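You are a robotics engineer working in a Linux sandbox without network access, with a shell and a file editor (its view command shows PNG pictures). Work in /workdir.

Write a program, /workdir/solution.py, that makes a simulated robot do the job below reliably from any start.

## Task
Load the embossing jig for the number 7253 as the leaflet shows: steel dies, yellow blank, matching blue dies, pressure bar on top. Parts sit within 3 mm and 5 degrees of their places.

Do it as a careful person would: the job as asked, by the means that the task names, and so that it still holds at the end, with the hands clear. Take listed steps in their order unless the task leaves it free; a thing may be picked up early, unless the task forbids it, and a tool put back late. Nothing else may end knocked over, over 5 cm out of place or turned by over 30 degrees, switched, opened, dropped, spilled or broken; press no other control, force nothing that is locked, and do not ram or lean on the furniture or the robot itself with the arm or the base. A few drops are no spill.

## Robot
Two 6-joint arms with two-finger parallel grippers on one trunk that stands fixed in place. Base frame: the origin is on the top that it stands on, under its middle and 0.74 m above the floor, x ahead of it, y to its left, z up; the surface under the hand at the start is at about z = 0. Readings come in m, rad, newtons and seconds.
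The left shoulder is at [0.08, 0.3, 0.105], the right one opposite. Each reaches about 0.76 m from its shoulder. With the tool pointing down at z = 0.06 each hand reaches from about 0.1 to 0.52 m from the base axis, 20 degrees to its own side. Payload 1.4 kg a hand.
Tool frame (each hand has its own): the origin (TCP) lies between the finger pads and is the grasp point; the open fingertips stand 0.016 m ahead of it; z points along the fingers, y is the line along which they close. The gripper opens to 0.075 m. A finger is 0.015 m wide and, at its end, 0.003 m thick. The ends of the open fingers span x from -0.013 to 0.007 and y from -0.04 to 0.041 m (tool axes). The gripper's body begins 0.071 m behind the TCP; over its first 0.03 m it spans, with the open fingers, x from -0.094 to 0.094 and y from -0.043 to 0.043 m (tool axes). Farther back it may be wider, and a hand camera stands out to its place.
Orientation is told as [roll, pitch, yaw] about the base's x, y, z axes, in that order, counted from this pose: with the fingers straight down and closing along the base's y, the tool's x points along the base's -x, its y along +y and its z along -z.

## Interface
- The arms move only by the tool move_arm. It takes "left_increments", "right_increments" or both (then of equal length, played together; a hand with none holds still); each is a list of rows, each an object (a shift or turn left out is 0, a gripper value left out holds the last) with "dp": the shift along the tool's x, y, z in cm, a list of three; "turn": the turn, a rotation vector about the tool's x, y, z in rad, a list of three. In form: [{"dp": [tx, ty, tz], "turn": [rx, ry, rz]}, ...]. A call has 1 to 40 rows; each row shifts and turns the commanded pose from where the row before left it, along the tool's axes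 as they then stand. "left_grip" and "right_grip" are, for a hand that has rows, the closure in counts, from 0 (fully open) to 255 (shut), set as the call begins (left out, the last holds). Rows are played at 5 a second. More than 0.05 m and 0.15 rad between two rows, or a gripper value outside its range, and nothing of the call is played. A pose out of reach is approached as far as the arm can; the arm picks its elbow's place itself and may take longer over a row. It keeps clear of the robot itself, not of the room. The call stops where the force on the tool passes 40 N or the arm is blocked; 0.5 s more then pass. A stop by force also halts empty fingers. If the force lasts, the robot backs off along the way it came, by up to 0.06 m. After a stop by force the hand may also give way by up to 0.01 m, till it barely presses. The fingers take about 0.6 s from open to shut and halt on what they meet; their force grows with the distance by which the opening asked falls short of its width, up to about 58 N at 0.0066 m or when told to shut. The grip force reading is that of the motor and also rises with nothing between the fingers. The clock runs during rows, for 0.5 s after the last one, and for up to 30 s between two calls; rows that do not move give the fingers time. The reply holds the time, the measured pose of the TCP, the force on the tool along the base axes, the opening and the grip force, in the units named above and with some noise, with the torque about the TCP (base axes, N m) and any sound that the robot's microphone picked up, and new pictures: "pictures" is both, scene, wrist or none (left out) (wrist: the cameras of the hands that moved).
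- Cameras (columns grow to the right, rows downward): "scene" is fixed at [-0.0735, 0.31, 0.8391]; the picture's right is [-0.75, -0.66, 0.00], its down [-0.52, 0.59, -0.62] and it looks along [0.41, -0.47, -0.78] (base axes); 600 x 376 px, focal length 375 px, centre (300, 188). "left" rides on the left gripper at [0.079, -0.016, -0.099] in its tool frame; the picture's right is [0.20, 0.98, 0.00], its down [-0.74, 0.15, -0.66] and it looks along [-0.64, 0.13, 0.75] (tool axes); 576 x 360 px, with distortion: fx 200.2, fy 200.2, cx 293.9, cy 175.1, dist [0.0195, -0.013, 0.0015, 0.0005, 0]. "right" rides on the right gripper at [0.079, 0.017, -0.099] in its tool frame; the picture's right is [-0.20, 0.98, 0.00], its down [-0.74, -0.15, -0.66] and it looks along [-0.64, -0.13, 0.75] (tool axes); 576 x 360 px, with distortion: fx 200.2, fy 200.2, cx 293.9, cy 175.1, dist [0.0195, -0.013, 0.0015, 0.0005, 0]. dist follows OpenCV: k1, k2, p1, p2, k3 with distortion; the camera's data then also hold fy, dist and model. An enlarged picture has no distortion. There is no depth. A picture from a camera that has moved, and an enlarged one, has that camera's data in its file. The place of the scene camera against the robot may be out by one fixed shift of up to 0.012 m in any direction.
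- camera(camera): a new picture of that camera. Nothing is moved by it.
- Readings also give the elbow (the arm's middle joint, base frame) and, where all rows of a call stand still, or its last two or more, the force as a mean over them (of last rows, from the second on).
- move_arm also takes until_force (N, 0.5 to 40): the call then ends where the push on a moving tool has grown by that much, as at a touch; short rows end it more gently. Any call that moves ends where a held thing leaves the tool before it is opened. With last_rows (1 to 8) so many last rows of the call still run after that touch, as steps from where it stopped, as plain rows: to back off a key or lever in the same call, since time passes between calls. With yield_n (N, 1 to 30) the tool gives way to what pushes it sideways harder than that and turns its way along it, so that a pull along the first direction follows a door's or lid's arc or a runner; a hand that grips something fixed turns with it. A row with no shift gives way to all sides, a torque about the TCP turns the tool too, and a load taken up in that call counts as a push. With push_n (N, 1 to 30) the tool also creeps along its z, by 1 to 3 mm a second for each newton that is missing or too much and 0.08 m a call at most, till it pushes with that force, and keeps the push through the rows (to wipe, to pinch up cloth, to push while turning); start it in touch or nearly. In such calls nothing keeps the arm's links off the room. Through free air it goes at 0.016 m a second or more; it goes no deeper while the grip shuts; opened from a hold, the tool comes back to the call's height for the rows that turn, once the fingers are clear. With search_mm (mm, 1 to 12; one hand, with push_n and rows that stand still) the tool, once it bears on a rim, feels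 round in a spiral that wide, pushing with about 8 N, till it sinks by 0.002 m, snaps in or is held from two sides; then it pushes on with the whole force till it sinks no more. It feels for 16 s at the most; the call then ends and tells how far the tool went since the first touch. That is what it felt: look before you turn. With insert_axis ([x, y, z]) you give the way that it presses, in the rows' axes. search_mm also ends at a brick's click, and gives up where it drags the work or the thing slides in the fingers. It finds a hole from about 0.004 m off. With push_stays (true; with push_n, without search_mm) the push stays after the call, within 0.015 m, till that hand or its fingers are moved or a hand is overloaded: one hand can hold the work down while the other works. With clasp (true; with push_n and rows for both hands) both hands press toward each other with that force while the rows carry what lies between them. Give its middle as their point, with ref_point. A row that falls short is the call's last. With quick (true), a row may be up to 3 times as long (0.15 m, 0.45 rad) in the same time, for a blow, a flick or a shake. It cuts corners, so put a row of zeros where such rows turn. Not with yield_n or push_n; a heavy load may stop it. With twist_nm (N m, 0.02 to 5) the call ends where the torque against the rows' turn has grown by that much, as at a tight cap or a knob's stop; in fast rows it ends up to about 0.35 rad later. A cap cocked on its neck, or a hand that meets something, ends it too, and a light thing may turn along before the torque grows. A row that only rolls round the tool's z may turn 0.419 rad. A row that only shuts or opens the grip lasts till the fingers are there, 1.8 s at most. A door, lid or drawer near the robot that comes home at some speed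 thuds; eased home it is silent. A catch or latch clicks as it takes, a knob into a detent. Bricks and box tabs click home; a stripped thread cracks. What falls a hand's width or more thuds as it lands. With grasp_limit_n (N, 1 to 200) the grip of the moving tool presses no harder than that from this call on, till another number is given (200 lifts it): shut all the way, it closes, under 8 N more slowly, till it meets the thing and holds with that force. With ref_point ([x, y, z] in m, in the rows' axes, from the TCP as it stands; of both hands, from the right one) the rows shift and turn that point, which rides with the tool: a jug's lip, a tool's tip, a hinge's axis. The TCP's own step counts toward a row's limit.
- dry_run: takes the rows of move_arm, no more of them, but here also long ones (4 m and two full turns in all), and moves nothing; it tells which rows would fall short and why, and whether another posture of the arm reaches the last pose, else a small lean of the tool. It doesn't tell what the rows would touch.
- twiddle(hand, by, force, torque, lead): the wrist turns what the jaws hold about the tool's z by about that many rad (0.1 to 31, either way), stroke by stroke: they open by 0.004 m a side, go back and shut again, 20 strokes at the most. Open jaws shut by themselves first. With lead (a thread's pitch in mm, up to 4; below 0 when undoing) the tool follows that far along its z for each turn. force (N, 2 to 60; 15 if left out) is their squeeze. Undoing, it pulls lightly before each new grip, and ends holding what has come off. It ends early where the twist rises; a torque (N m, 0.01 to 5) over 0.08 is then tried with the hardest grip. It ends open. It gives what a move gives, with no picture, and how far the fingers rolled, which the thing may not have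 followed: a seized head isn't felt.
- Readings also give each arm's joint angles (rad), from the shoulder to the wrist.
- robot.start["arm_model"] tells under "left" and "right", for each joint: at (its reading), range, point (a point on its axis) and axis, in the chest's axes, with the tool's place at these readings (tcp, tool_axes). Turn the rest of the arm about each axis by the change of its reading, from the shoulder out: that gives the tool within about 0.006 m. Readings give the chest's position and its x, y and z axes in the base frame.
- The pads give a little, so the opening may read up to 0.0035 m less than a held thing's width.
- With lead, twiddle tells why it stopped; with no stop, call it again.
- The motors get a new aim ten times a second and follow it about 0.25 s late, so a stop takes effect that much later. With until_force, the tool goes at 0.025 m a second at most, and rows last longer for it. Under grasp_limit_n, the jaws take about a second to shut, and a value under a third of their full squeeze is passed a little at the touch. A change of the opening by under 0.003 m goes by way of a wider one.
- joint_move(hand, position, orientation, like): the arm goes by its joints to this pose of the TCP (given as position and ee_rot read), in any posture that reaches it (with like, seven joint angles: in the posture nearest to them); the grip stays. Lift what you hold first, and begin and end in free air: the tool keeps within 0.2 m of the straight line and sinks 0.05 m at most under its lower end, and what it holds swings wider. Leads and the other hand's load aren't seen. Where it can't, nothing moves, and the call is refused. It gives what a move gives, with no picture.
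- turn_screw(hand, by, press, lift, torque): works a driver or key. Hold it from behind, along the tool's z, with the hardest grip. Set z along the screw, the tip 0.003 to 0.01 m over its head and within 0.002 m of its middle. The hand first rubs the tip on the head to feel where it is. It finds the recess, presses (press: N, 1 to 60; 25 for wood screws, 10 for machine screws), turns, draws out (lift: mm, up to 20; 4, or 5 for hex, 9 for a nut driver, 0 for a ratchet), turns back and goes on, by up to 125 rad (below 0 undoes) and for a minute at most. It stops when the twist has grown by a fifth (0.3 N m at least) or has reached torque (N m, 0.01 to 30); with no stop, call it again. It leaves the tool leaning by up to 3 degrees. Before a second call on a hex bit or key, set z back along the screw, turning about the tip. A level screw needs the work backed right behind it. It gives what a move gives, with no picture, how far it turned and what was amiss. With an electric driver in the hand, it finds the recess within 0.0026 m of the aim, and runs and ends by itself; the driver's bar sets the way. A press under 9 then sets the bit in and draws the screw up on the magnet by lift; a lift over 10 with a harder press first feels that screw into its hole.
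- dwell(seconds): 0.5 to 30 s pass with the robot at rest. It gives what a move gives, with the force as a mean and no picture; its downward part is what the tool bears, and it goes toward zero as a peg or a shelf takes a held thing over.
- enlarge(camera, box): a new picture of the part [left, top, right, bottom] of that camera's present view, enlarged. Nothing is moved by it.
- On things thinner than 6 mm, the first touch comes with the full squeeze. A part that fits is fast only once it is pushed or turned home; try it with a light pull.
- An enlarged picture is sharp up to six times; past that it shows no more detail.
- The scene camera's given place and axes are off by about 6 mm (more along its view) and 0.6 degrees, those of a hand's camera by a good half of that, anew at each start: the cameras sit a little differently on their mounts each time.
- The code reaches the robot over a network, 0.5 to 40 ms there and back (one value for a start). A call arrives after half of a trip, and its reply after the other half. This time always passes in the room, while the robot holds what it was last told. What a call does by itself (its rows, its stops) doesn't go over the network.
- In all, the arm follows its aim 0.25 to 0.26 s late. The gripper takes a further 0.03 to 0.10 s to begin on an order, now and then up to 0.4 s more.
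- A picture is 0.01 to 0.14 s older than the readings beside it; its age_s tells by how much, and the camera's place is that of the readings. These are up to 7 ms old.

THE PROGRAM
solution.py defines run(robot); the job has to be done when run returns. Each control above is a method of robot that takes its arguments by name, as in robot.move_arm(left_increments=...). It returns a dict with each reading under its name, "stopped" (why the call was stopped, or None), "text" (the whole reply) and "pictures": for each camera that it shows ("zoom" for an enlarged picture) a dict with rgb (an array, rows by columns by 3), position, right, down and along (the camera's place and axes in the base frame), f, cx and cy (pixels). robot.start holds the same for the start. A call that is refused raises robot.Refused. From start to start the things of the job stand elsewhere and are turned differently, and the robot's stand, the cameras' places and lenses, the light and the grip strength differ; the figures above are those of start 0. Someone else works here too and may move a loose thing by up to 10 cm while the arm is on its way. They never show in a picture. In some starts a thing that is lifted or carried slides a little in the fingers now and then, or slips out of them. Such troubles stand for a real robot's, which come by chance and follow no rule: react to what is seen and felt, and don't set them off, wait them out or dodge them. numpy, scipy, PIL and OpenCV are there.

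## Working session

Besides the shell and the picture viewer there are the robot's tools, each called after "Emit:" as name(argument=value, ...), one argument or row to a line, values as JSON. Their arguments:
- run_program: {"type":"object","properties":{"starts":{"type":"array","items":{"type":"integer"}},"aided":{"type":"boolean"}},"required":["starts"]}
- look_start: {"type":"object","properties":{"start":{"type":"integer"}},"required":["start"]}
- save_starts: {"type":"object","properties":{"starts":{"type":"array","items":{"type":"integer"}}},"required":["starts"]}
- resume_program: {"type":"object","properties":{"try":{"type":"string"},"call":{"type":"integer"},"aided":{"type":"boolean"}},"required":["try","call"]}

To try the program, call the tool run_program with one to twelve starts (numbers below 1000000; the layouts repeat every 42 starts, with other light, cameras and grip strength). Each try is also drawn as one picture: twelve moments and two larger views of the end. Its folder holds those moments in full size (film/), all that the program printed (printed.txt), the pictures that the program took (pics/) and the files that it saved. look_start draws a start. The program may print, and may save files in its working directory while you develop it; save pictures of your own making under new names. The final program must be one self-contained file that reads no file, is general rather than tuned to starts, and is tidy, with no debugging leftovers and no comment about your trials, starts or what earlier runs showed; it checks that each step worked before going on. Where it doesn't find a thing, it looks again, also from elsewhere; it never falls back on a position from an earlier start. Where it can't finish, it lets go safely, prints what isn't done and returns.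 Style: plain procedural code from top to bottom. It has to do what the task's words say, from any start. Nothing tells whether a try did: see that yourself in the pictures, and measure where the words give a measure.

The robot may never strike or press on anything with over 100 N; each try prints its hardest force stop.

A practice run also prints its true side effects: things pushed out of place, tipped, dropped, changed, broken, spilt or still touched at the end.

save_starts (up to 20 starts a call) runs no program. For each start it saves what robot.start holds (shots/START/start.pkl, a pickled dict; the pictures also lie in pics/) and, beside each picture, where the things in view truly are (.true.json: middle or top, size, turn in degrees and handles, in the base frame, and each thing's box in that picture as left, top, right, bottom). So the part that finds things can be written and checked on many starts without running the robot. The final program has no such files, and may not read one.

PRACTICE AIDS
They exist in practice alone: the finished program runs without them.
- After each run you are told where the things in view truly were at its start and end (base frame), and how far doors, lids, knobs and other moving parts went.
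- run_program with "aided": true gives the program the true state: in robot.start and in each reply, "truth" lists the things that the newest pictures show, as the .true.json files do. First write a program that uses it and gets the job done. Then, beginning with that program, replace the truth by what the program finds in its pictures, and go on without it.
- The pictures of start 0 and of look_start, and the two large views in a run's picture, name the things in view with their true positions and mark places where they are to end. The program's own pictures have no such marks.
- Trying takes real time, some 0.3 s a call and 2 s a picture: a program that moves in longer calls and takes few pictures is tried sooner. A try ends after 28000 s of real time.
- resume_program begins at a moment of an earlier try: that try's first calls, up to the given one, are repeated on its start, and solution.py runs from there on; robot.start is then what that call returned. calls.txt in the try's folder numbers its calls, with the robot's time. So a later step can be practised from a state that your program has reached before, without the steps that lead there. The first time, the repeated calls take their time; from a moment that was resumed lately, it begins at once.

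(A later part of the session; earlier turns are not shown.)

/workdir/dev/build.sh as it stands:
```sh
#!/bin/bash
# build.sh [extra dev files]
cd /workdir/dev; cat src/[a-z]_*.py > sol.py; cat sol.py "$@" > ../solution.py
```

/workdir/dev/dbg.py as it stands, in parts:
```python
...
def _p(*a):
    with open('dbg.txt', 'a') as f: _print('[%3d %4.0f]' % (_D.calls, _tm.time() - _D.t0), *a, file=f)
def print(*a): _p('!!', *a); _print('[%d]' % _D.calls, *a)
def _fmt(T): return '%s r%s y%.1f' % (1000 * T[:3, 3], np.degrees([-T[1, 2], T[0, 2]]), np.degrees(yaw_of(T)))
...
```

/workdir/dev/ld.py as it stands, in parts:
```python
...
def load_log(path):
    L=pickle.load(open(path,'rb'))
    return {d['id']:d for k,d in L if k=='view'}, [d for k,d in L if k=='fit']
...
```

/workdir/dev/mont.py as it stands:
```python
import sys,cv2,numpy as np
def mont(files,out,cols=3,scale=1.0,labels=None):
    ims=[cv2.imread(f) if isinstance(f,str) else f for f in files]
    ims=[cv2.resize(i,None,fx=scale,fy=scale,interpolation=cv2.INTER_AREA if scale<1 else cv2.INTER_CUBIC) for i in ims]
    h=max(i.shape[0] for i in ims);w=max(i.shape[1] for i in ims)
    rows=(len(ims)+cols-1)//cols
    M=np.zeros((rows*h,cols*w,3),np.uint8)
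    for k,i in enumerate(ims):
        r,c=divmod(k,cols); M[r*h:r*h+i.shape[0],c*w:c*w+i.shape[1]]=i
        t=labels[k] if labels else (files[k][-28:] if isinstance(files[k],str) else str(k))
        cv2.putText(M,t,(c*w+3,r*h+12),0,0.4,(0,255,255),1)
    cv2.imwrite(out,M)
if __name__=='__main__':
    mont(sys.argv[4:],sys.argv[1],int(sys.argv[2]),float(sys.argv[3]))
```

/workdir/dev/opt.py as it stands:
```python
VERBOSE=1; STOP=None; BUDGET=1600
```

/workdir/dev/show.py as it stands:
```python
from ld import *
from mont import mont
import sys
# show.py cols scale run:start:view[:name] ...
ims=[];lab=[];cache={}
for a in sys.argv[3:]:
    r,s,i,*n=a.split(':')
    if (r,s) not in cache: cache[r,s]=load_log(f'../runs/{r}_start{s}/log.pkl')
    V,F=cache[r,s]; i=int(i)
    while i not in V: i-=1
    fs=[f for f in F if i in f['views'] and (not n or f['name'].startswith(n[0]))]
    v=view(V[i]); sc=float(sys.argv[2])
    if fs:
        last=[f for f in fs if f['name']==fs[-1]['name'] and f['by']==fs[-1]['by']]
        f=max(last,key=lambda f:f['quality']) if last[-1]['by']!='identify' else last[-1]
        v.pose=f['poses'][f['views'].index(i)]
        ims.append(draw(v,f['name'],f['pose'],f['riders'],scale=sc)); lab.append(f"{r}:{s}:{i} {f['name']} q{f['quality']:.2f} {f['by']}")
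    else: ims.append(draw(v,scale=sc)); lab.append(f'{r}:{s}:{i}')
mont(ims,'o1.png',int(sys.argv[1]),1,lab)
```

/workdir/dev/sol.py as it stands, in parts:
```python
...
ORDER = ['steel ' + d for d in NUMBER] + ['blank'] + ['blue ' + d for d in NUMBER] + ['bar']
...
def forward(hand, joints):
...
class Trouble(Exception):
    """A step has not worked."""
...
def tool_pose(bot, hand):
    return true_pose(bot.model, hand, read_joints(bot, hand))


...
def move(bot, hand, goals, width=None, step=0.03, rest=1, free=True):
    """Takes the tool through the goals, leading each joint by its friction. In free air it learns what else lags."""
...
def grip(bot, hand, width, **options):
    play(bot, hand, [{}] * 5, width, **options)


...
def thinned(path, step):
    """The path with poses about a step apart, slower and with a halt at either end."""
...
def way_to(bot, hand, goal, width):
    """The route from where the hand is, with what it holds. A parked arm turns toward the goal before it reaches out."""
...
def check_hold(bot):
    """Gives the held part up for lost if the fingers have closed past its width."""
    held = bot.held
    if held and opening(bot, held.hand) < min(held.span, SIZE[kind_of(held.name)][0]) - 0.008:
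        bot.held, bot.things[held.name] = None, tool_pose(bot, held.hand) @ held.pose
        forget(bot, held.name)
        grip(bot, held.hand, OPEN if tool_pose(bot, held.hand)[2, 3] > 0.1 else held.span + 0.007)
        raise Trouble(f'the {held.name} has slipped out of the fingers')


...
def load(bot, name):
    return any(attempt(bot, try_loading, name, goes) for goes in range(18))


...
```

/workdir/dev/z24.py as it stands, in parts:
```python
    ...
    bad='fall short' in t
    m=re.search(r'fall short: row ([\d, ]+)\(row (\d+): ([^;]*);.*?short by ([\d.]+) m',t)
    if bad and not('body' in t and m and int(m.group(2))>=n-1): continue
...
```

```bash
cd /workdir/dev; cat > z33.py <<'EOF'
from ld import *
import glob,re
for p in sorted(glob.glob('../runs/0[23]*_start*/dbg.txt')):
    t=open(p).read().split('\n'); hit=[i for i,l in enumerate(t) if 'has slipped' in l]
    if not hit: continue
    try: L=pickle.load(open(p.replace('dbg.txt','log.pkl'),'rb'))
    except Exception: continue
    M={d['id']:d for k,d in L if k=='move'}
    for i in hit:
        m=[l for l in t[max(0,i-4):i] if 'MOVE' in l and 'left the tool' in l]
        if not m: print(p[8:20],t[i][10:40],'no stop'); continue
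        c=int(m[-1][1:].split()[0]); d=M.get(c)
        nxt=[l for l in t[i:i+30] if 'TRUE' in l]
        print(p[8:20],t[i][18:26],d['by'],'row',re.search(r'row (\d+)',m[-1]).group(1),'/',d['rows'],'z%.0f'%(1000*forward(d['hand'],d['q'])[2,3]), nxt and re.search(r'TRUE\[.*?\]',nxt[0]).group(0))
EOF
python z33.py
```

```text
020_start3/d  !! The steel 5 has slipped ou no stop
020_start3/d  !! The steel 5 has slipped ou no stop
020_start3/d  !! The steel 3 has slipped ou no stop
020_start3/d steel 3  travel row 13 / 23 z91 TRUE[353 212 z0 y-3 t0]
021_start10/ steel 7  travel row 11 / 21 z83 TRUE[480 364 z0 y135 t0]
021_start20/ steel 7  travel row 10 / 15 z93 TRUE[212 4 z0 y-99 t0]
021_start20/ steel 2  travel row 11 / 20 z108 TRUE[313 209 z0 y-41 t0]
021_start20/ steel 2  travel row 11 / 21 z111 TRUE[348 182 z0 y10 t0]
021_start20/  !! The steel 5 has slipped ou no stop
021_start20/ blank ha travel row 13 / 19 z97 TRUE[439 70 z0 y-88 t0]
021_start5/d steel 7  lift row 8 / 8 z43 TRUE[430 304 z0 y-177 t0]
030_start13/ steel 3  travel row 25 / 63 z70 TRUE[330 174 z0 y20 t0]
030_start19/ steel 7  travel row 16 / 22 z94 TRUE[303 -163 z0 y121 t13]
030_start22/ steel 5  travel row 20 / 29 z58 TRUE[165 142 z0 y-88 t0]
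030_start22/ blue 7 h travel row 12 / 17 z86 TRUE[244 -42 z0 y-114 t0]
032_start19/ steel 2  lift row 8 / 8 z45 TRUE[384 204 z0 y-67 t0]
032_start19/ steel 3  lift row 8 / 8 z51 TRUE[220 153 z0 y-47 t0]
032_start19/ blue 7 h travel row 11 / 22 z109 TRUE[178 -18 z0 y79 t0]
032_start29/ steel 3  travel row 11 / 20 z92 TRUE[345 -5 z21 y-90 t0]
032_start3/d steel 3  travel row 12 / 23 z89 TRUE[343 230 z0 y41 t0]
034_start10/ blue 3 h lift row 8 / 8 z57 TRUE[215 6 z0 y110 t0]
034_start20/ steel 5  travel row 7 / 20 z98 TRUE[428 114 z0 y-167 t0]
034_start20/ steel 5  lift row 8 / 8 z44 TRUE[427 115 z0 y-166 t0]
034_start7/d steel 7  travel row 12 / 15 z98 TRUE[340 -60 z0 y-108 t0]
034_start7/d steel 2  travel row 10 / 36 z71 TRUE[291 275 z0 y-6 t0]
034_start7/d bar has  travel row 9 / 49 z72 TRUE[469 -305 z0 y112 t0]
```

```bash
cd /workdir/dev; cat > drop.py <<'EOF'

_rng = np.random.default_rng(); _DROP = {'blank': 1, 'bar': 1, **{n: 1 for n in _rng.choice([n for n in ORDER if ' ' in n], 2, replace=False)}}
_travel = travel
def travel(bot, hand, goal, width=None):
    h = bot.held
    if not (h and _DROP.get(h.name)): return _travel(bot, hand, goal, width)
    path = way_to(bot, hand, goal, width)
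    if path is None: return _travel(bot, hand, goal, width)
    _DROP[h.name] -= 1; path = thinned(path, 0.016); k = min(int(_rng.integers(5, 20)), len(path) - 3)
    move(bot, hand, path[:k], width, step=0.04, rest=0, free=False)
    move(bot, hand, path[k:k + 3], h.span + 0.01, step=0.04, free=False)
    _p('DROP', h.name, _fmt(tool_pose(bot, hand) @ h.pose)); grip(bot, hand, 0.0); bot.arms[hand].adrift = True
    raise Trouble('test drop')
EOF
./build.sh dbg.py opt.py drop.py; sed -i 's/BUDGET=1600/BUDGET=1800/' opt.py; ./build.sh dbg.py opt.py drop.py
```

```text
(no output)
```

Emit:
run_program(
  starts=[27,42,43,44,45,46,47,51],
  aided=true,
)

```text
start 27: the program ran to its end; ended at 749 s after 656 calls; force stops 0; side effects: none; picture: runs/035_start27/film.png
truly, at the start (base frame, m): embossing jig middle [0.354, 0.247, 0.036], turned -53.0 degrees; plate blank middle [0.537, 0.128, 0.019], turned -140.0 degrees; pressure bar middle [0.302, -0.087, 0.007], turned -150.0 degrees; steel die middle [0.567, 0.329, 0.008], turned 96.0 degrees; steel die middle [0.56, 0.454, 0.008], turned -94.0 degrees; steel die middle [0.483, 0.369, 0.008], turned -163.0 degrees; steel die middle [0.696, 0.326, 0.008], turned 173.0 degrees; nylon die middle [0.175, 0.055, 0.007], turned -136.0 degrees; nylon die middle [0.153, -0.119, 0.007], turned 126.0 degrees; nylon die middle [0.264, 0.082, 0.007], turned 48.0 degrees; reflective tape roll middle [0.255, -0.339, 0.013], turned 135.0 degrees; reflective tape roll middle [0.361, -0.375, 0.013], turned 135.0 degrees; reflective tape roll middle [0.449, -0.315, 0.013], turned 135.0 degrees; reflective tape roll middle [0.269, -0.453, 0.013], turned 135.0 degrees; reflective tape roll middle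 [0.17, -0.41, 0.013], turned 135.0 degrees; wooden batten middle [0.537, 0.128, 0.009], turned -140.0 degrees
truly, at the end (base frame, m): embossing jig middle [0.354, 0.247, 0.036], turned -53.0 degrees; plate blank middle [0.354, 0.246, 0.037], turned 127.0 degrees; pressure bar middle [0.354, 0.247, 0.059], turned 127.0 degrees; steel die middle [0.309, 0.307, 0.029], turned -53.0 degrees; steel die middle [0.339, 0.267, 0.029], turned -53.0 degrees; steel die middle [0.369, 0.227, 0.029], turned -53.0 degrees; steel die middle [0.4, 0.187, 0.029], turned -53.0 degrees; nylon die middle [0.309, 0.307, 0.045], turned -53.0 degrees; nylon die middle [0.339, 0.267, 0.045], turned -53.0 degrees; nylon die middle [0.37, 0.227, 0.045], turned -52.0 degrees; nylon die middle [0.4, 0.187, 0.045], turned -53.0 degrees; reflective tape roll middle [0.17, -0.41, 0.013], turned 135.0 degrees; reflective tape roll middle [0.269, -0.453, 0.013], turned 135.0 degrees; reflective tape roll middle [0.255, -0.339, 0.013], turned 135.0 degrees; reflective tape roll middle [0.361, -0.375, 0.013], turned 135.0 degrees; reflective tape roll middle [0.449, -0.315, 0.013], turned 135.0 degrees
[102] Test drop.
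[103] The steel 7 has slipped out of the fingers.
[279] Test drop.
[280] The steel 3 has slipped out of the fingers.
[348] Test drop.
[349] The blank has slipped out of the fingers.
[599] Test drop.
[600] The bar has slipped out of the fingers.
[656] The jig is loaded.

start 42: the program ran to its end; ended at 614 s after 464 calls; force stops 0; side effects: none; picture: runs/035_start42/film.png
truly, at the start (base frame, m): embossing jig middle [0.249, -0.104, 0.036], turned -140.0 degrees; plate blank middle [0.518, 0.061, 0.019], turned -85.0 degrees; pressure bar middle [0.486, -0.231, 0.007], turned 119.0 degrees; steel die middle [0.383, 0.083, 0.008], turned -63.0 degrees; steel die middle [0.26, 0.234, 0.008], turned -21.0 degrees; steel die middle [0.173, 0.172, 0.008], turned 118.0 degrees; steel die middle [0.291, 0.092, 0.008], turned -133.0 degrees; nylon die middle [0.187, -0.326, 0.007], turned 47.0 degrees; nylon die middle [0.515, -0.419, 0.007], turned 105.0 degrees; nylon die middle [0.298, -0.462, 0.007], turned 147.0 degrees; nylon die middle [0.194, -0.415, 0.007], turned 76.0 degrees; reflective tape roll middle [0.61, 0.33, 0.013], turned -180.0 degrees; wooden batten middle [0.518, 0.061, 0.009], turned -85.0 degrees; reflective tape roll middle [0.62, 0.45, 0.013], turned -180.0 degrees; printing screen middle [0.405, 0.59, 0.01], turned -87.0 degrees; reflective tape roll middle [0.71, 0.28, 0.013], turned 180.0 degrees
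truly, at the end (base frame, m): embossing jig middle [0.249, -0.104, 0.036], turned -140.0 degrees; plate blank middle [0.518, 0.061, 0.019], turned -85.0 degrees; pressure bar middle [0.486, -0.231, 0.007], turned 119.0 degrees; steel die middle [0.325, -0.044, 0.039], turned -136.0 degrees; steel die middle [0.291, 0.092, 0.008], turned -133.0 degrees; nylon die middle [0.187, -0.326, 0.007], turned 47.0 degrees; nylon die middle [0.515, -0.419, 0.007], turned 105.0 degrees; nylon die middle [0.298, -0.462, 0.007], turned 147.0 degrees; nylon die middle [0.194, -0.415, 0.007], turned 76.0 degrees; printing screen middle [0.405, 0.59, 0.01], turned -87.0 degrees
[104] Test drop.
[105] The steel 7 has slipped out of the fingers.
[150] No hand can take the steel 7 where it lies.
[259] No hand can take the steel 7 where it lies.
[275] No hand can take the steel 7 where it lies.
[299] The steel 7 does not lie where it was seen.
[308] The steel 7 does not lie where it was seen.
[319] No hand can take the steel 7 where it lies.
[340] No hand can take the steel 7 where it lies.
[405] No hand can take the steel 7 where it lies.
[411] No hand can take the steel 7 where it lies.
[420] No hand can take the steel 7 where it lies.
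[426] No hand can take the steel 7 where it lies.
[432] No hand can take the steel 7 where it lies.
[438] No hand can take the steel 7 where it lies.
[444] No hand can take the steel 7 where it lies.
[450] No hand can take the steel 7 where it lies.
[456] No hand can take the steel 7 where it lies.
[462] No hand can take the steel 7 where it lies.
[464] Not done: steel 7, steel 2, steel 5, steel 3, blank, blue 7, blue 2, blue 5, blue 3, bar.

start 43: the program ran to its end; ended at 1085 s after 957 calls; force stops 0; side effects: none; picture: runs/035_start43/film.png
truly, at the start (base frame, m): embossing jig middle [0.324, -0.024, 0.036], turned -109.0 degrees; plate blank middle [0.491, 0.138, 0.019], turned -95.0 degrees; pressure bar middle [0.517, -0.129, 0.007], turned 104.0 degrees; steel die middle [0.263, 0.272, 0.008], turned -29.0 degrees; steel die middle [0.424, 0.293, 0.008], turned -112.0 degrees; steel die middle [0.292, 0.183, 0.008], turned 178.0 degrees; steel die middle [0.138, 0.006, 0.008], turned 43.0 degrees; nylon die middle [0.391, -0.295, 0.007], turned -157.0 degrees; nylon die middle [0.486, -0.36, 0.007], turned 80.0 degrees; nylon die middle [0.436, -0.434, 0.007], turned 43.0 degrees; nylon die middle [0.232, -0.304, 0.007], turned -97.0 degrees; wooden batten middle [0.491, 0.138, 0.009], turned -95.0 degrees; reflective tape roll middle [0.61, 0.43, 0.013], turned -180.0 degrees; reflective tape roll middle [0.71, 0.38, 0.013], turned 180.0 degrees; reflective tape roll middle [0.62, 0.55, 0.013], turned -180.0 degrees; reflective tape roll middle [0.72, -0.41, 0.013], turned 180.0 degrees
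truly, at the end (base frame, m): embossing jig middle [0.324, -0.024, 0.036], turned -109.0 degrees; plate blank middle [0.323, -0.023, 0.037], turned -109.0 degrees; pressure bar middle [0.324, -0.024, 0.059], turned -109.0 degrees; steel die middle [0.348, 0.047, 0.029], turned -109.0 degrees; steel die middle [0.332, 0.0, 0.029], turned -109.0 degrees; steel die middle [0.316, -0.048, 0.029], turned -109.0 degrees; steel die middle [0.3, -0.095, 0.029], turned -109.0 degrees; nylon die middle [0.348, 0.047, 0.045], turned -109.0 degrees; nylon die middle [0.332, 0.0, 0.045], turned -109.0 degrees; nylon die middle [0.316, -0.048, 0.045], turned -109.0 degrees; nylon die middle [0.3, -0.095, 0.045], turned -109.0 degrees; printing screen middle [0.405, 0.69, 0.01], turned -87.0 degrees
[301] Test drop.
[302] The blank has slipped out of the fingers.
[333] The fingers have not got down beside the blank.
[363] The fingers have not got down beside the blank.
[385] The fingers have not got down beside the blank.
[408] The left arm was stopped: stopped in row 12 (left hand): the held thing left the tool; the commanded pose is now the measured one.
[409] The blank has slipped out of the fingers.
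[436] The right arm was stopped: stopped in row 8 (right hand): the held thing left the tool; the commanded pose is now the measured one.
[437] The blank has slipped out of the fingers.
[514] Test drop.
[515] The blue 7 has slipped out of the fingers.
[708] Test drop.
[709] The blue 3 has slipped out of the fingers.
[817] The right arm was stopped: stopped in row 9 (right hand): the held thing left the tool; the commanded pose is now the measured one.
[818] The blue 3 has slipped out of the fingers.
[888] Test drop.
[889] The bar has slipped out of the fingers.
[957] The jig is loaded.

start 44: the program ran to its end; ended at 1303 s after 1028 calls; force stops 0; side effects: none; picture: runs/035_start44/film.png
truly, at the start (base frame, m): embossing jig middle [0.345, -0.03, 0.036], turned -90.0 degrees; plate blank middle [0.488, 0.168, 0.019], turned -99.0 degrees; pressure bar middle [0.506, -0.163, 0.007], turned 79.0 degrees; steel die middle [0.214, 0.048, 0.008], turned -68.0 degrees; steel die middle [0.294, 0.262, 0.008], turned 113.0 degrees; steel die middle [0.318, 0.177, 0.008], turned 118.0 degrees; steel die middle [0.174, 0.17, 0.008], turned 170.0 degrees; nylon die middle [0.121, -0.067, 0.007], turned -36.0 degrees; nylon die middle [0.257, -0.323, 0.007], turned 179.0 degrees; nylon die middle [0.293, -0.459, 0.007], turned 149.0 degrees; nylon die middle [0.214, -0.018, 0.007], turned 94.0 degrees; wooden batten middle [0.488, 0.168, 0.009], turned -99.0 degrees; reflective tape roll middle [0.61, 0.43, 0.013], turned -180.0 degrees; reflective tape roll middle [0.62, -0.46, 0.013], turned 180.0 degrees; reflective tape roll middle [0.71, 0.38, 0.013], turned 180.0 degrees; reflective tape roll middle [0.62, 0.55, 0.013], turned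 -180.0 degrees
truly, at the end (base frame, m): embossing jig middle [0.345, -0.03, 0.036], turned -90.0 degrees; plate blank middle [0.345, -0.029, 0.038], turned -90.0 degrees; pressure bar middle [0.325, -0.03, 0.06], turned 90.0 degrees; steel die middle [0.345, 0.045, 0.029], turned -90.0 degrees; steel die middle [0.345, -0.005, 0.029], turned -90.0 degrees; steel die middle [0.345, -0.055, 0.029], turned -90.0 degrees; steel die middle [0.345, -0.105, 0.029], turned -90.0 degrees; nylon die middle [0.345, 0.045, 0.045], turned -90.0 degrees; nylon die middle [0.345, -0.005, 0.045], turned -90.0 degrees; nylon die middle [0.345, -0.055, 0.045], turned -90.0 degrees; nylon die middle [0.345, -0.105, 0.045], turned -90.0 degrees; printing screen middle [0.405, 0.69, 0.01], turned -87.0 degrees
[401] Test drop.
[402] The blank has slipped out of the fingers.
[582] Test drop.
[583] The blue 5 has slipped out of the fingers.
[661] Test drop.
[662] The blue 3 has slipped out of the fingers.
[770] Test drop.
[771] The bar has slipped out of the fingers.
[779] The bar does not lie where it was seen.
[813] The bar has been moved.
[816] The bar has been moved.
[819] The bar does not lie where it was seen.
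[841] No hand can take the bar where it lies.
[846] No hand can take the bar where it lies.
[868] No hand can take the bar where it lies.
[873] No hand can take the bar where it lies.
[897] No hand can take the bar where it lies.
[905] No hand can take the bar where it lies.
[933] No hand can take the bar where it lies.
[958] No hand can take the bar where it lies.
[965] No hand can take the bar where it lies.
[974] The bar does not lie where it was seen.
[998] No hand can take the bar where it lies.
[1003] No hand can take the bar where it lies.
[1026] No hand can take the bar where it lies.
[1028] Not done: bar.

start 45: the program ran to its end; ended at 810 s after 707 calls; force stops 0; side effects: none; picture: runs/035_start45/film.png
truly, at the start (base frame, m): embossing jig middle [0.249, -0.062, 0.036], turned -15.0 degrees; plate blank middle [0.453, 0.164, 0.019], turned -97.0 degrees; pressure bar middle [0.448, -0.16, 0.007], turned -89.0 degrees; steel die middle [0.192, 0.083, 0.008], turned -52.0 degrees; steel die middle [0.201, 0.219, 0.008], turned -120.0 degrees; steel die middle [0.357, 0.18, 0.008], turned -15.0 degrees; steel die middle [0.297, 0.29, 0.008], turned 21.0 degrees; nylon die middle [0.493, -0.155, 0.007], turned -175.0 degrees; nylon die middle [0.268, -0.263, 0.007], turned 142.0 degrees; nylon die middle [0.171, -0.211, 0.007], turned 38.0 degrees; nylon die middle [0.352, -0.378, 0.007], turned -60.0 degrees; reflective tape roll middle [0.57, -0.41, 0.013], turned 180.0 degrees; reflective tape roll middle [0.56, 0.48, 0.013], turned -180.0 degrees; reflective tape roll middle [0.56, -0.52, 0.013], turned 180.0 degrees; reflective tape roll middle [0.67, -0.36, 0.013], turned 180.0 degrees; reflective tape roll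 middle [0.69, -0.255, 0.013], turned 180.0 degrees
truly, at the end (base frame, m): embossing jig middle [0.249, -0.062, 0.036], turned -15.0 degrees; plate blank middle [0.249, -0.063, 0.037], turned -15.0 degrees; pressure bar middle [0.249, -0.062, 0.059], turned 165.0 degrees; steel die middle [0.225, -0.055, 0.029], turned -15.0 degrees; steel die middle [0.273, -0.069, 0.029], turned -15.0 degrees; steel die middle [0.322, -0.082, 0.029], turned -15.0 degrees; nylon die middle [0.177, -0.042, 0.045], turned -15.0 degrees; nylon die middle [0.225, -0.056, 0.045], turned -15.0 degrees; nylon die middle [0.273, -0.068, 0.045], turned -15.0 degrees; nylon die middle [0.321, -0.082, 0.045], turned -15.0 degrees; printing screen middle [0.355, 0.74, 0.01], turned -87.0 degrees
[301] The left arm was stopped: stopped in row 11 (left hand): the held thing left the tool; the commanded pose is now the measured one.
[302] The blank has slipped out of the fingers.
[324] The left arm was stopped: stopped in row 8 (left hand): the held thing left the tool; the commanded pose is now the measured one.
[325] The blank has slipped out of the fingers.
[402] Test drop.
[403] The blue 7 has slipped out of the fingers.
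[469] Test drop.
[470] The blue 2 has slipped out of the fingers.
[650] Test drop.
[651] The bar has slipped out of the fingers.
[707] The jig is loaded.

start 46: the program ran to its end; ended at 874 s after 813 calls; force stops 0; side effects: none; picture: runs/035_start46/film.png
truly, at the start (base frame, m): embossing jig middle [0.265, -0.329, 0.036], turned 75.0 degrees; plate blank middle [0.466, -0.223, 0.019], turned -106.0 degrees; pressure bar middle [0.449, -0.552, 0.007], turned -91.0 degrees; steel die middle [0.555, -0.055, 0.008], turned 148.0 degrees; steel die middle [0.385, 0.062, 0.008], turned -155.0 degrees; steel die middle [0.163, -0.101, 0.008], turned -152.0 degrees; steel die middle [0.356, -0.05, 0.008], turned 83.0 degrees; nylon die middle [0.539, -0.624, 0.007], turned 55.0 degrees; nylon die middle [0.11, -0.495, 0.007], turned 128.0 degrees; nylon die middle [0.532, -0.395, 0.007], turned 96.0 degrees; nylon die middle [0.368, -0.758, 0.007], turned -10.0 degrees; printing screen middle [0.405, 0.39, 0.01], turned -87.0 degrees; wooden batten middle [0.466, -0.223, 0.009], turned -106.0 degrees; reflective tape roll middle [0.62, 0.25, 0.013], turned -180.0 degrees; embossing leaflet middle [0.679, -0.33, 0.133], turned -90.0 degrees; reflective tape roll middle [0.61, 0.13, 0.013], turned -180.0 degrees
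truly, at the end (base frame, m): embossing jig middle [0.265, -0.329, 0.036], turned 75.0 degrees; plate blank middle [0.265, -0.329, 0.037], turned 75.0 degrees; pressure bar middle [0.265, -0.329, 0.059], turned 75.0 degrees; steel die middle [0.246, -0.402, 0.029], turned 75.0 degrees; steel die middle [0.259, -0.353, 0.029], turned 75.0 degrees; steel die middle [0.272, -0.305, 0.029], turned 75.0 degrees; steel die middle [0.284, -0.256, 0.029], turned 75.0 degrees; nylon die middle [0.246, -0.401, 0.045], turned 75.0 degrees; nylon die middle [0.258, -0.353, 0.045], turned 75.0 degrees; nylon die middle [0.271, -0.305, 0.045], turned 75.0 degrees; nylon die middle [0.284, -0.256, 0.045], turned 75.0 degrees; printing screen middle [0.405, 0.39, 0.01], turned -87.0 degrees; wooden batten middle [0.466, -0.223, 0.009], turned -106.0 degrees
[339] Test drop.
[340] The blank has slipped out of the fingers.
[420] Test drop.
[421] The blue 7 has slipped out of the fingers.
[429] The blue 7 has been moved.
[557] Test drop.
[558] The blue 5 has slipped out of the fingers.
[705] Test drop.
[706] The bar has slipped out of the fingers.
[712] The bar has been moved.
[752] The fingers have not got down beside the bar.
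[813] The jig is loaded.

start 47: the program ran to its end; ended at 912 s after 796 calls; force stops 0; side effects: none; picture: runs/035_start47/film.png
truly, at the start (base frame, m): embossing jig middle [0.345, -0.03, 0.036], turned -90.0 degrees; plate blank middle [0.475, 0.113, 0.019], turned -69.0 degrees; pressure bar middle [0.497, -0.144, 0.007], turned -113.0 degrees; steel die middle [0.437, 0.304, 0.008], turned -175.0 degrees; steel die middle [0.34, 0.182, 0.008], turned 144.0 degrees; steel die middle [0.233, 0.022, 0.008], turned 77.0 degrees; steel die middle [0.233, 0.326, 0.008], turned 17.0 degrees; nylon die middle [0.229, -0.054, 0.007], turned -77.0 degrees; nylon die middle [0.4, -0.382, 0.007], turned -38.0 degrees; nylon die middle [0.299, -0.418, 0.007], turned -81.0 degrees; nylon die middle [0.25, -0.158, 0.007], turned 4.0 degrees; wooden batten middle [0.475, 0.113, 0.009], turned -69.0 degrees; reflective tape roll middle [0.61, 0.43, 0.013], turned -180.0 degrees; reflective tape roll middle [0.62, -0.46, 0.013], turned 180.0 degrees; reflective tape roll middle [0.71, 0.38, 0.013], turned 180.0 degrees; reflective tape roll middle [0.62, 0.55, 0.013], turned -180.0 degrees
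truly, at the end (base frame, m): embossing jig middle [0.345, -0.03, 0.036], turned -90.0 degrees; plate blank middle [0.346, -0.031, 0.037], turned -90.0 degrees; pressure bar middle [0.342, 0.029, 0.074], turned -90.0 degrees; steel die middle [0.345, 0.045, 0.029], turned -90.0 degrees; steel die middle [0.345, -0.005, 0.029], turned -90.0 degrees; steel die middle [0.345, -0.055, 0.029], turned -90.0 degrees; nylon die middle [0.345, 0.045, 0.045], turned -90.0 degrees; nylon die middle [0.345, -0.005, 0.045], turned -90.0 degrees; nylon die middle [0.345, -0.055, 0.045], turned -90.0 degrees; nylon die middle [0.345, -0.105, 0.045], turned -90.0 degrees; printing screen middle [0.405, 0.69, 0.01], turned -87.0 degrees
[109] Test drop.
[110] The steel 7 has slipped out of the fingers.
[234] Test drop.
[235] The steel 2 has slipped out of the fingers.
[301] The steel 5 does not lie where it was seen.
[392] The blank does not lie where it was seen.
[419] Test drop.
[420] The blank has slipped out of the fingers.
[671] Test drop.
[672] The bar has slipped out of the fingers.
[684] No hand can take the bar where it lies.
[693] The bar has been moved.
[698] The bar does not lie where it was seen.
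[705] The bar does not lie where it was seen.
[732] The fingers have not got down beside the bar.
[796] The jig is loaded.

start 51: the program ran to its end; ended at 981 s after 927 calls; force stops 0; side effects: none; picture: runs/035_start51/film.png
truly, at the start (base frame, m): embossing jig middle [0.345, -0.03, 0.036], turned -90.0 degrees; plate blank middle [0.494, 0.117, 0.019], turned -96.0 degrees; pressure bar middle [0.479, -0.361, 0.007], turned -77.0 degrees; steel die middle [0.325, 0.209, 0.008], turned 27.0 degrees; steel die middle [0.318, 0.291, 0.008], turned -103.0 degrees; steel die middle [0.455, 0.298, 0.008], turned 61.0 degrees; steel die middle [0.158, 0.039, 0.008], turned -91.0 degrees; nylon die middle [0.18, -0.433, 0.007], turned -36.0 degrees; nylon die middle [0.225, -0.043, 0.007], turned 70.0 degrees; nylon die middle [0.367, -0.325, 0.007], turned 138.0 degrees; nylon die middle [0.244, -0.272, 0.007], turned -127.0 degrees; wooden batten middle [0.494, 0.117, 0.009], turned -96.0 degrees; reflective tape roll middle [0.61, 0.43, 0.013], turned -180.0 degrees; reflective tape roll middle [0.62, -0.46, 0.013], turned 180.0 degrees; reflective tape roll middle [0.71, 0.38, 0.013], turned 180.0 degrees; reflective tape roll middle [0.62, 0.55, 0.013], turned -180.0 degrees
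truly, at the end (base frame, m): embossing jig middle [0.345, -0.03, 0.036], turned -90.0 degrees; plate blank middle [0.494, 0.117, 0.019], turned -96.0 degrees; pressure bar middle [0.479, -0.361, 0.007], turned -77.0 degrees; steel die middle [0.345, 0.045, 0.029], turned -90.0 degrees; steel die middle [0.345, -0.005, 0.029], turned -90.0 degrees; steel die middle [0.345, -0.055, 0.029], turned -90.0 degrees; steel die middle [0.285, -0.048, 0.027], turned -69.0 degrees; nylon die middle [0.18, -0.433, 0.007], turned -36.0 degrees; nylon die middle [0.367, -0.325, 0.007], turned 138.0 degrees; nylon die middle [0.244, -0.272, 0.007], turned -127.0 degrees; printing screen middle [0.405, 0.69, 0.01], turned -87.0 degrees
[285] Test drop.
[286] The steel 3 has slipped out of the fingers.
[344] No hand can take the steel 3 where it lies.
[359] No hand can take the steel 3 where it lies.
[416] No hand can take the steel 3 where it lies.
[478] No hand can take the steel 3 where it lies.
[490] No hand can take the steel 3 where it lies.
[559] No hand can take the steel 3 where it lies.
[608] No hand can take the steel 3 where it lies.
[657] No hand can take the steel 3 where it lies.
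[669] No hand can take the steel 3 where it lies.
[719] No hand can take the steel 3 where it lies.
[783] No hand can take the steel 3 where it lies.
[798] No hand can take the steel 3 where it lies.
[801] The steel 3 does not lie where it was seen.
[861] No hand can take the steel 3 where it lies.
[873] No hand can take the steel 3 where it lies.
[913] No hand can take the steel 3 where it lies.
[925] No hand can take the steel 3 where it lies.
[927] Not done: steel 3, blank, blue 7, blue 2, blue 5, blue 3, bar.
```

```bash
cd /workdir/runs; grep "DROP bar" -A200 035_start47/dbg.txt | grep -v "anchor\|dry" | cut -c1-190
```

```text
[670  746] DROP bar [346.6 -28.7  93.7] r[ 0.4 -0.1] y-179.7
[671  747] !! Test drop.
[672  748] !! The bar has slipped out of the fingers.
[683  768]  NEAR left bar none TRUE[325 -30 z51 y-91 t93] q0.24
[684  769] !! No hand can take the bar where it lies.
[688  774]  NEAR left bar [333.6 -25.9  59.6] r[ 7.3 -4.9] y-1.3 tilt 9 TRUE[325 -30 z51 y-91 t93] q0.58
[691  780] GRASP bar right cost 0.4 span 18 z-axis [  0.   17.4 -98.5] at [333.6 -25.9  59.6] r[ 7.3 -4.9] y-1.3
[693  785]  sight [326.4 -56.6  61.4] r[ 3.2 -5.3] y-1.1 TRUE[325 -30 z51 y-91 t93] tool [ 15.5 -85.6  90. ] q0.56
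[693  785] !! The bar has been moved.
[696  790] GRASP bar left cost 0.4 span 18 z-axis [ -0.  -17.4 -98.5] at [326.4 -56.6  61.4] r[ 3.2 -5.3] y-1.1
[698  794] !! The bar does not lie where it was seen.
[702  798]  NEAR left bar [328.8 -54.8  44. ] r[-13.7  -0.2] y-3.6 tilt 14 TRUE[325 -30 z51 y-91 t93] q0.81
[703  799] GRASP bar left cost 1.5 span 18 z-axis [ -0.  -34.2 -94. ] at [328.8 -54.8  44. ] r[-13.7  -0.2] y-3.6
[705  801] !! The bar does not lie where it was seen.
[709  806]  NEAR left bar [329.9 -45.9  47. ] r[-10.9  -2.5] y178.7 tilt 11 TRUE[325 -30 z51 y-91 t93] q0.60
[710  806] GRASP bar left cost 7.4 span 18 z-axis [  0.   17.4 -98.5] at [329.9 -45.9  47. ] r[-10.9  -2.5] y178.7
[712  809]  sight [328.9 -46.   44.3] r[-12.7  -1.7] y177.2 TRUE[325 -30 z51 y-91 t93] tool [  -3.8 -105.5  119.6] q0.64
[714  812]  sight [330.7 -41.   40.2] r[-8.7 -1.1] y177.2 TRUE[325 -30 z51 y-91 t93] tool [ 1.1  1.1 62.4] q0.11
[720  815]  sight [329.  -70.7  44.5] r[-8.5 -0.8] y176.9 TRUE[325 -30 z51 y-91 t93] tool [  0.1 -29.9  40. ] q0.73
[724  818]  sight [327.1 -96.1  50.7] r[-8.2 -0.3] y176.7 TRUE[325 -30 z51 y-91 t93] tool [ -0.2 -25.5  19.9] q0.02
[728  823]  sight [ 330.9 -100.1   38.9] r[-0.6 -0.1] y178.6 TRUE[326 -30 z51 y-91 t92] tool [ 4.8 -7.1 33.6] q0.01
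[732  829]  sight [ 330.8 -103.8   38.8] r[ 3.9 -1.9] y179.4 TRUE[326 -30 z51 y-91 t91] tool [-0.6 -4.9 27.4] q0.64
[732  829] !! The fingers have not got down beside the bar.
[737  841] GRASP bar right cost 7.4 span 18 z-axis [ -0.  -17.4 -98.5] at [ 330.8 -103.8   38.8] r[ 3.9 -1.9] y179.4
[739  846]  sight [325.4 -97.7  51.5] r[ 3.6 -2.3] y178.9 TRUE[325 -30 z51 y-91 t93] tool [-10.4 116.   83.9] q0.51
[741  848]  sight [ 326.9 -104.7   50.1] r[ 5.2 -3.6] y179.6 TRUE[325 -30 z51 y-91 t93] tool [-1.8 -7.9 57.2] q0.64
[746  852]  sight [330.8 -95.2  45.6] r[ 6.5 -8.2] y179.5 TRUE[325 -30 z51 y-91 t93] tool [ 0.1  7.7 45.4] q0.54
[752  856]  sight [331.  -85.8  49.6] r[  1.2 -12.3] y178.7 TRUE[325 -30 z51 y-91 t93] tool [-2.2  9.6 20.4] q0.70
[756  859]  sight [331.4 -83.1  49. ] r[  0.7 -11.7] y178.9 TRUE[325 -30 z51 y-91 t93] tool [ 1.5  2.8 21.7] q0.71
[760  862]  sight [331.5 -87.8  48.7] r[  0.9 -11.2] y178.9 TRUE[325 -30 z51 y-91 t93] tool [ 1.5 -4.9 22.2] q0.71
[765  873]  held [ 2.2 -3.8 32.7] n [-16.   0. -99.] True w13.9
[771  880]  both z [78.9 67.4] rel [ 5.8  9.9 26.2] r[ 2.8 -0.5] y-0.2 q 0.96 0.82 Fz -4 in [ 3.7 -3.7 32.3] TRUE[337 13 z80 y-90 t90]
[775  883]  both z [79.2 67.5] rel [ 5.9 11.2 26.4] r[ 2.9 -0.4] y-0.1 q 0.96 0.80 Fz -4 in [ 5.1 -3.7 32. ] TRUE[337 13 z80 y-90 t90]
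[781  891]  both z [55.  54.1] rel [ 1.9 -1.3  7.5] r[ 0.2 -0.3] y0.3 q 0.95 0.87 Fz -4 in [ 5.1 -3.6 31.9] TRUE[340 24 z69 y-90 t90]
[788  904]  both z [42.4 54.6] rel [-0.2 -6.7  1.5] r[-3.   0.5] y-0.0 q 0.94 0.89 Fz 2 in [ 5.1 -3.6 32. ] TRUE[342 29 z66 y-90 t90]
[793  914] SEATED bar [ 3.9 -0.1 -0.4] r[-0.2  0.1] y-1.3 q0.89 jig [349.4 -30.6   5.3] r[0.6 0.7] y-90.0 TRUE[345 -30 z0 y-90 t0]
[796  920] !! The jig is loaded.
[796  920] end
```

```bash
cd /workdir/runs; grep "DROP bar" -A200 035_start44/dbg.txt | grep -v "anchor\|dry" | cut -c1-150 | head -24; echo; grep "DROP steel" -A200 035_start42/dbg.txt | grep -v "anchor\|dry" | cut -c1-150 | head -24; echo; grep "DROP steel" -A200 035_start51/dbg.txt | grep -v "anchor\|dry" | cut -c1-150 | head -12; grep -h "DROP" 035*/dbg.txt | cut -c1-70 | awk '{printf "%s; ", $0} END {print ""}' | cut -c1-2500
```

```text
[769  882] DROP bar [347.8 -29.3  93.3] r[ 0.5 -0.5] y179.9
[770  883] !! Test drop.
[771  884] !! The bar has slipped out of the fingers.
[777  891] GRASP bar left cost 7.4 span 18 z-axis [  0.   17.4 -98.5] at [326.3 111.2   0. ] r[0. 0.] y179.3
[779  895] !! The bar does not lie where it was seen.
[784  899]  NEAR left bar none TRUE[325 -30 z51 y90 t93] q0.00
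[788  903]  NEAR scene bar none TRUE[325 -30 z51 y90 t93] q0.06
[797  914]  NEAR left bar none TRUE[325 -30 z51 y90 t93] q0.07
[802  919]  NEAR left bar none TRUE[325 -30 z51 y90 t93] q0.18
[808  925]  NEAR left bar [322.5   6.5  69.2] r[ -2.1 -20.4] y-1.3 tilt 21 TRUE[325 -30 z51 y90 t93] q0.58
[810  927] GRASP bar right cost 0.4 span 18 z-axis [  0.   17.4 -98.5] at [322.5   6.5  69.2] r[ -2.1 -20.4] y-1.3
[813  932]  sight [331.2 -43.8  55.6] r[  1.4 -20.1] y-1.1 TRUE[325 -30 z51 y90 t93] tool [ 24.2 -49.5 100. ] q0.35
[813  932] !! The bar has been moved.
[814  932] GRASP bar right cost 7.4 span 18 z-axis [  0.   17.4 -98.5] at [331.2 -43.8  55.6] r[  1.4 -20.1] y-1.1
[816  934]  sight [331.4 -95.4  48.8] r[  3.3 -17.7] y-1.3 TRUE[325 -30 z51 y90 t93] tool [ 28.4 -50.3  95.4] q0.42
[816  934] !! The bar has been moved.
[817  935] GRASP bar right cost 1.5 span 18 z-axis [  0.   34.2 -94. ] at [331.4 -95.4  48.8] r[  3.3 -17.7] y-1.3
[819  936] !! The bar does not lie where it was seen.
[823  940]  NEAR scene bar none TRUE[325 -30 z51 y90 t93] q0.12
[836  954]  NEAR left bar [346.4 -67.6   9.7] r[0.7 9.8] y-0.6 tilt 10 TRUE[325 -30 z51 y90 t93] q0.64
[841  961]  NEAR right bar [330.5   8.6  -0.7] r[-8.3  0.1] y-0.9 tilt 8 TRUE[325 -30 z51 y90 t93] q0.53
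[841  961] !! No hand can take the bar where it lies.
[846  968] !! No hand can take the bar where it lies.
[852  973]  NEAR scene bar none TRUE[325 -30 z51 y90 t93] q0.05

[103  133] DROP steel 7 [310.6 -58.5  78.7] r[-0.8 -0.8] y-139.3
[104  133] !! Test drop.
[105  134] !! The steel 7 has slipped out of the fingers.
[113  145]  NEAR left steel 7 none TRUE[325 -44 z21 y-136 t61] q0.13
[118  153]  NEAR scene steel 7 none TRUE[325 -44 z21 y-136 t61] q0.20
[124  160]  NEAR scene steel 7 none TRUE[325 -44 z21 y-136 t61] q0.11
[127  164]  NEAR scene steel 7 none TRUE[325 -44 z21 y-136 t61] q0.25
[130  170]  NEAR scene steel 7 none TRUE[325 -44 z21 y-136 t61] q0.14
[133  173]  NEAR scene steel 7 [726.9 272.5  12.8] r[15. 36.] y77.3 tilt 43 TRUE[260 234 z0 y-21 t0] q0.68
[138  183]  NEAR left steel 7 none TRUE[260 234 z0 y-21 t0] q0.07
[141  189]  NEAR left steel 7 none TRUE[260 234 z0 y-21 t0] q0.02
[144  194]  NEAR left steel 7 none TRUE[260 234 z0 y-21 t0] q0.12
[147  200]  NEAR left steel 7 none TRUE[260 234 z0 y-21 t0] q0.06
[150  206]  NEAR left steel 7 none TRUE[260 234 z0 y-21 t0] q0.07
[150  206] !! No hand can take the steel 7 where it lies.
[153  211]  NEAR left steel 7 none TRUE[260 234 z0 y-21 t0] q0.09
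[156  218]  NEAR left steel 7 none TRUE[260 234 z0 y-21 t0] q0.13
[159  225]  NEAR scene steel 7 none TRUE[260 234 z0 y-21 t0] q0.15
[162  231]  NEAR scene steel 7 none TRUE[260 234 z0 y-21 t0] q0.13
[165  237]  NEAR scene steel 7 none TRUE[260 234 z0 y-21 t0] q0.17
[176  255]  NEAR left steel 7 none TRUE[260 234 z0 y-21 t0] q0.02
[179  260]  NEAR left steel 7 none TRUE[260 234 z0 y-21 t0] q0.17
[187  270]  NEAR left steel 7 none TRUE[260 234 z0 y-21 t0] q0.03
[190  278]  NEAR left steel 7 none TRUE[260 234 z0 y-21 t0] q0.01

[284  319] DROP steel 3 [340.4 -90.3  76.3] r[ 0.5 -0.7] y-90.2
[285  319] !! Test drop.
[286  320] !! The steel 3 has slipped out of the fingers.
[293  328]  NEAR right steel 3 none TRUE[345 -55 z21 y-90 t0] q0.31
[299  338]  NEAR right steel 3 none TRUE[345 -55 z21 y-90 t0] q0.03
[302  343]  NEAR scene steel 3 none TRUE[345 -55 z21 y-90 t0] q0.47
[305  348]  NEAR scene steel 3 none TRUE[345 -55 z21 y-90 t0] q0.15
[308  353]  NEAR scene steel 3 none TRUE[345 -55 z21 y-90 t0] q0.12
[312  360]  NEAR scene steel 3 none TRUE[345 -55 z21 y-90 t0] q0.03
[315  367]  NEAR scene steel 3 none TRUE[345 -55 z21 y-90 t0] q0.45
[325  388]  NEAR left steel 3 none TRUE[345 -55 z21 y-90 t0] q0.04
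[328  391]  NEAR left steel 3 [425.8 835.1   9. ] r[-38.6   0.6] y-37.6 tilt 42 TRUE[345 45 z21 y-90 t0] q0.95
[101  135] DROP steel 7 [507.8 277.   40.4] r[ 0.5 -1.3] y6.1; [278  307] DROP steel 3 [530.  300.1  31. ] r[-0.2  0.7] y179.6; [347  378] DROP blank [419.2 227.8 102.7] r[-0.1  0.3] y61.7; [598  680] DROP bar [367.2 179.9  96.4] r[-0.4 -0.6] y56.6; [103  133] DROP steel 7 [310.6 -58.5  78.7] r[-0.8 -0.8] y-139.3; [300  326] DROP blank [396.5  21.   83.7] r[-0.2 -0.1] y165.9; [513  528] DROP blue 7 [379.9  -3.2  72.3] r[0.6 0. ] y-117.0; [707  789] DROP blue 3 [301.  -97.4  69. ] r[-0.2  0.1] y-109.4; [887  998] DROP bar [323.6 -23.5  86.5] r[0.1 0.6] y-18.9; [400  434] DROP blank [357.5 -19.5  85.1] r[0.4 1.1] y178.7; [581  647] DROP blue 5 [ 373.7 -349.1   53.3] r[-0.1 -0.4] y-170.4; [660  748] DROP blue 3 [279.6 -72.4  76.1] r[ 0.3 -0.2] y16.1; [769  882] DROP bar [347.8 -29.3  93.3] r[ 0.5 -0.5] y179.9; [401  445] DROP blue 7 [ 350.4 -209.1   36.8] r[ 0.  -0.1] y-149.9; [468  522] DROP blue 2 [ 244.3 -251.3   36.6] r[ 0.2 -0.2] y92.9; [649  761] DROP bar [ 327.4 -108.    96.2] r[ 0.5 -0.6] y-54.7; [338  344] DROP blank [ 411.9 -273.5   77.6] r[-0.  -0.2] y102.8; [419  425] DROP blue 7 [ 468.5 -530.2   37.5] r[ 0.3 -0.5] y9.9; [556  581] DROP blue 5 [ 272.4 -305.7   65.5] r[0.1 0.2] y74.8; [704  769] DROP bar [ 330.8 -387.1  104.5] r[-0.5 -0.7] y-72.5; [108  139] DROP steel 7 [386.5 135.4  88.3] r[-0.7 -1.2] y-118.7; [233  255] DROP steel 2 [349.3 114.4  96. ] r[-0.6 -0.6] y-153.2; [418  443] DROP blank [352.1 -29.4  95.2] r[-0.6 -0.6] y0.9; [670  746] DROP bar [346.6 -28.7  93.7] r[ 0.4 -0.1] y-179.7; [284  319] DROP steel 3 [340.4 -90.3  76.3] r[ 0.5 -0.7] y-90.2; 
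```

```bash
cd /workdir/dev; python - <<'EOF'
from ld import *
for r,a,b in (('42',105,116),('51',286,300),('44',771,785),('47',672,690)):
    V,F=load_log(f'../runs/035_start{r}/log.pkl'); print(r,[(i,V[i]['camera'][0]) for i in V if a<=i<=b])
EOF
python show.py 3 0.8 035:42:110 035:42:111 035:51:289 035:51:290 035:51:296 035:44:781 035:44:783 035:47:687 035:47:792
```

```text
42 [(108, 'l'), (109, 'l'), (110, 'l'), (111, 'l'), (112, 'l'), (113, 'l'), (114, 's'), (115, 's'), (116, 's')]
51 [(289, 'r'), (290, 'r'), (291, 'r'), (292, 'r'), (293, 'r'), (294, 'r'), (295, 'r'), (296, 'r'), (297, 'r'), (298, 'r'), (299, 'r'), (300, 's')]
44 [(772, 'r'), (773, 'r'), (779, 'l'), (781, 'l'), (782, 'l'), (783, 'l'), (784, 'l'), (785, 's')]
47 [(673, 'r'), (674, 'r'), (675, 'r'), (680, 'l'), (681, 'l'), (682, 'l'), (683, 'l'), (684, 'l'), (685, 'l'), (686, 'l'), (687, 'l'), (688, 'l')]
```

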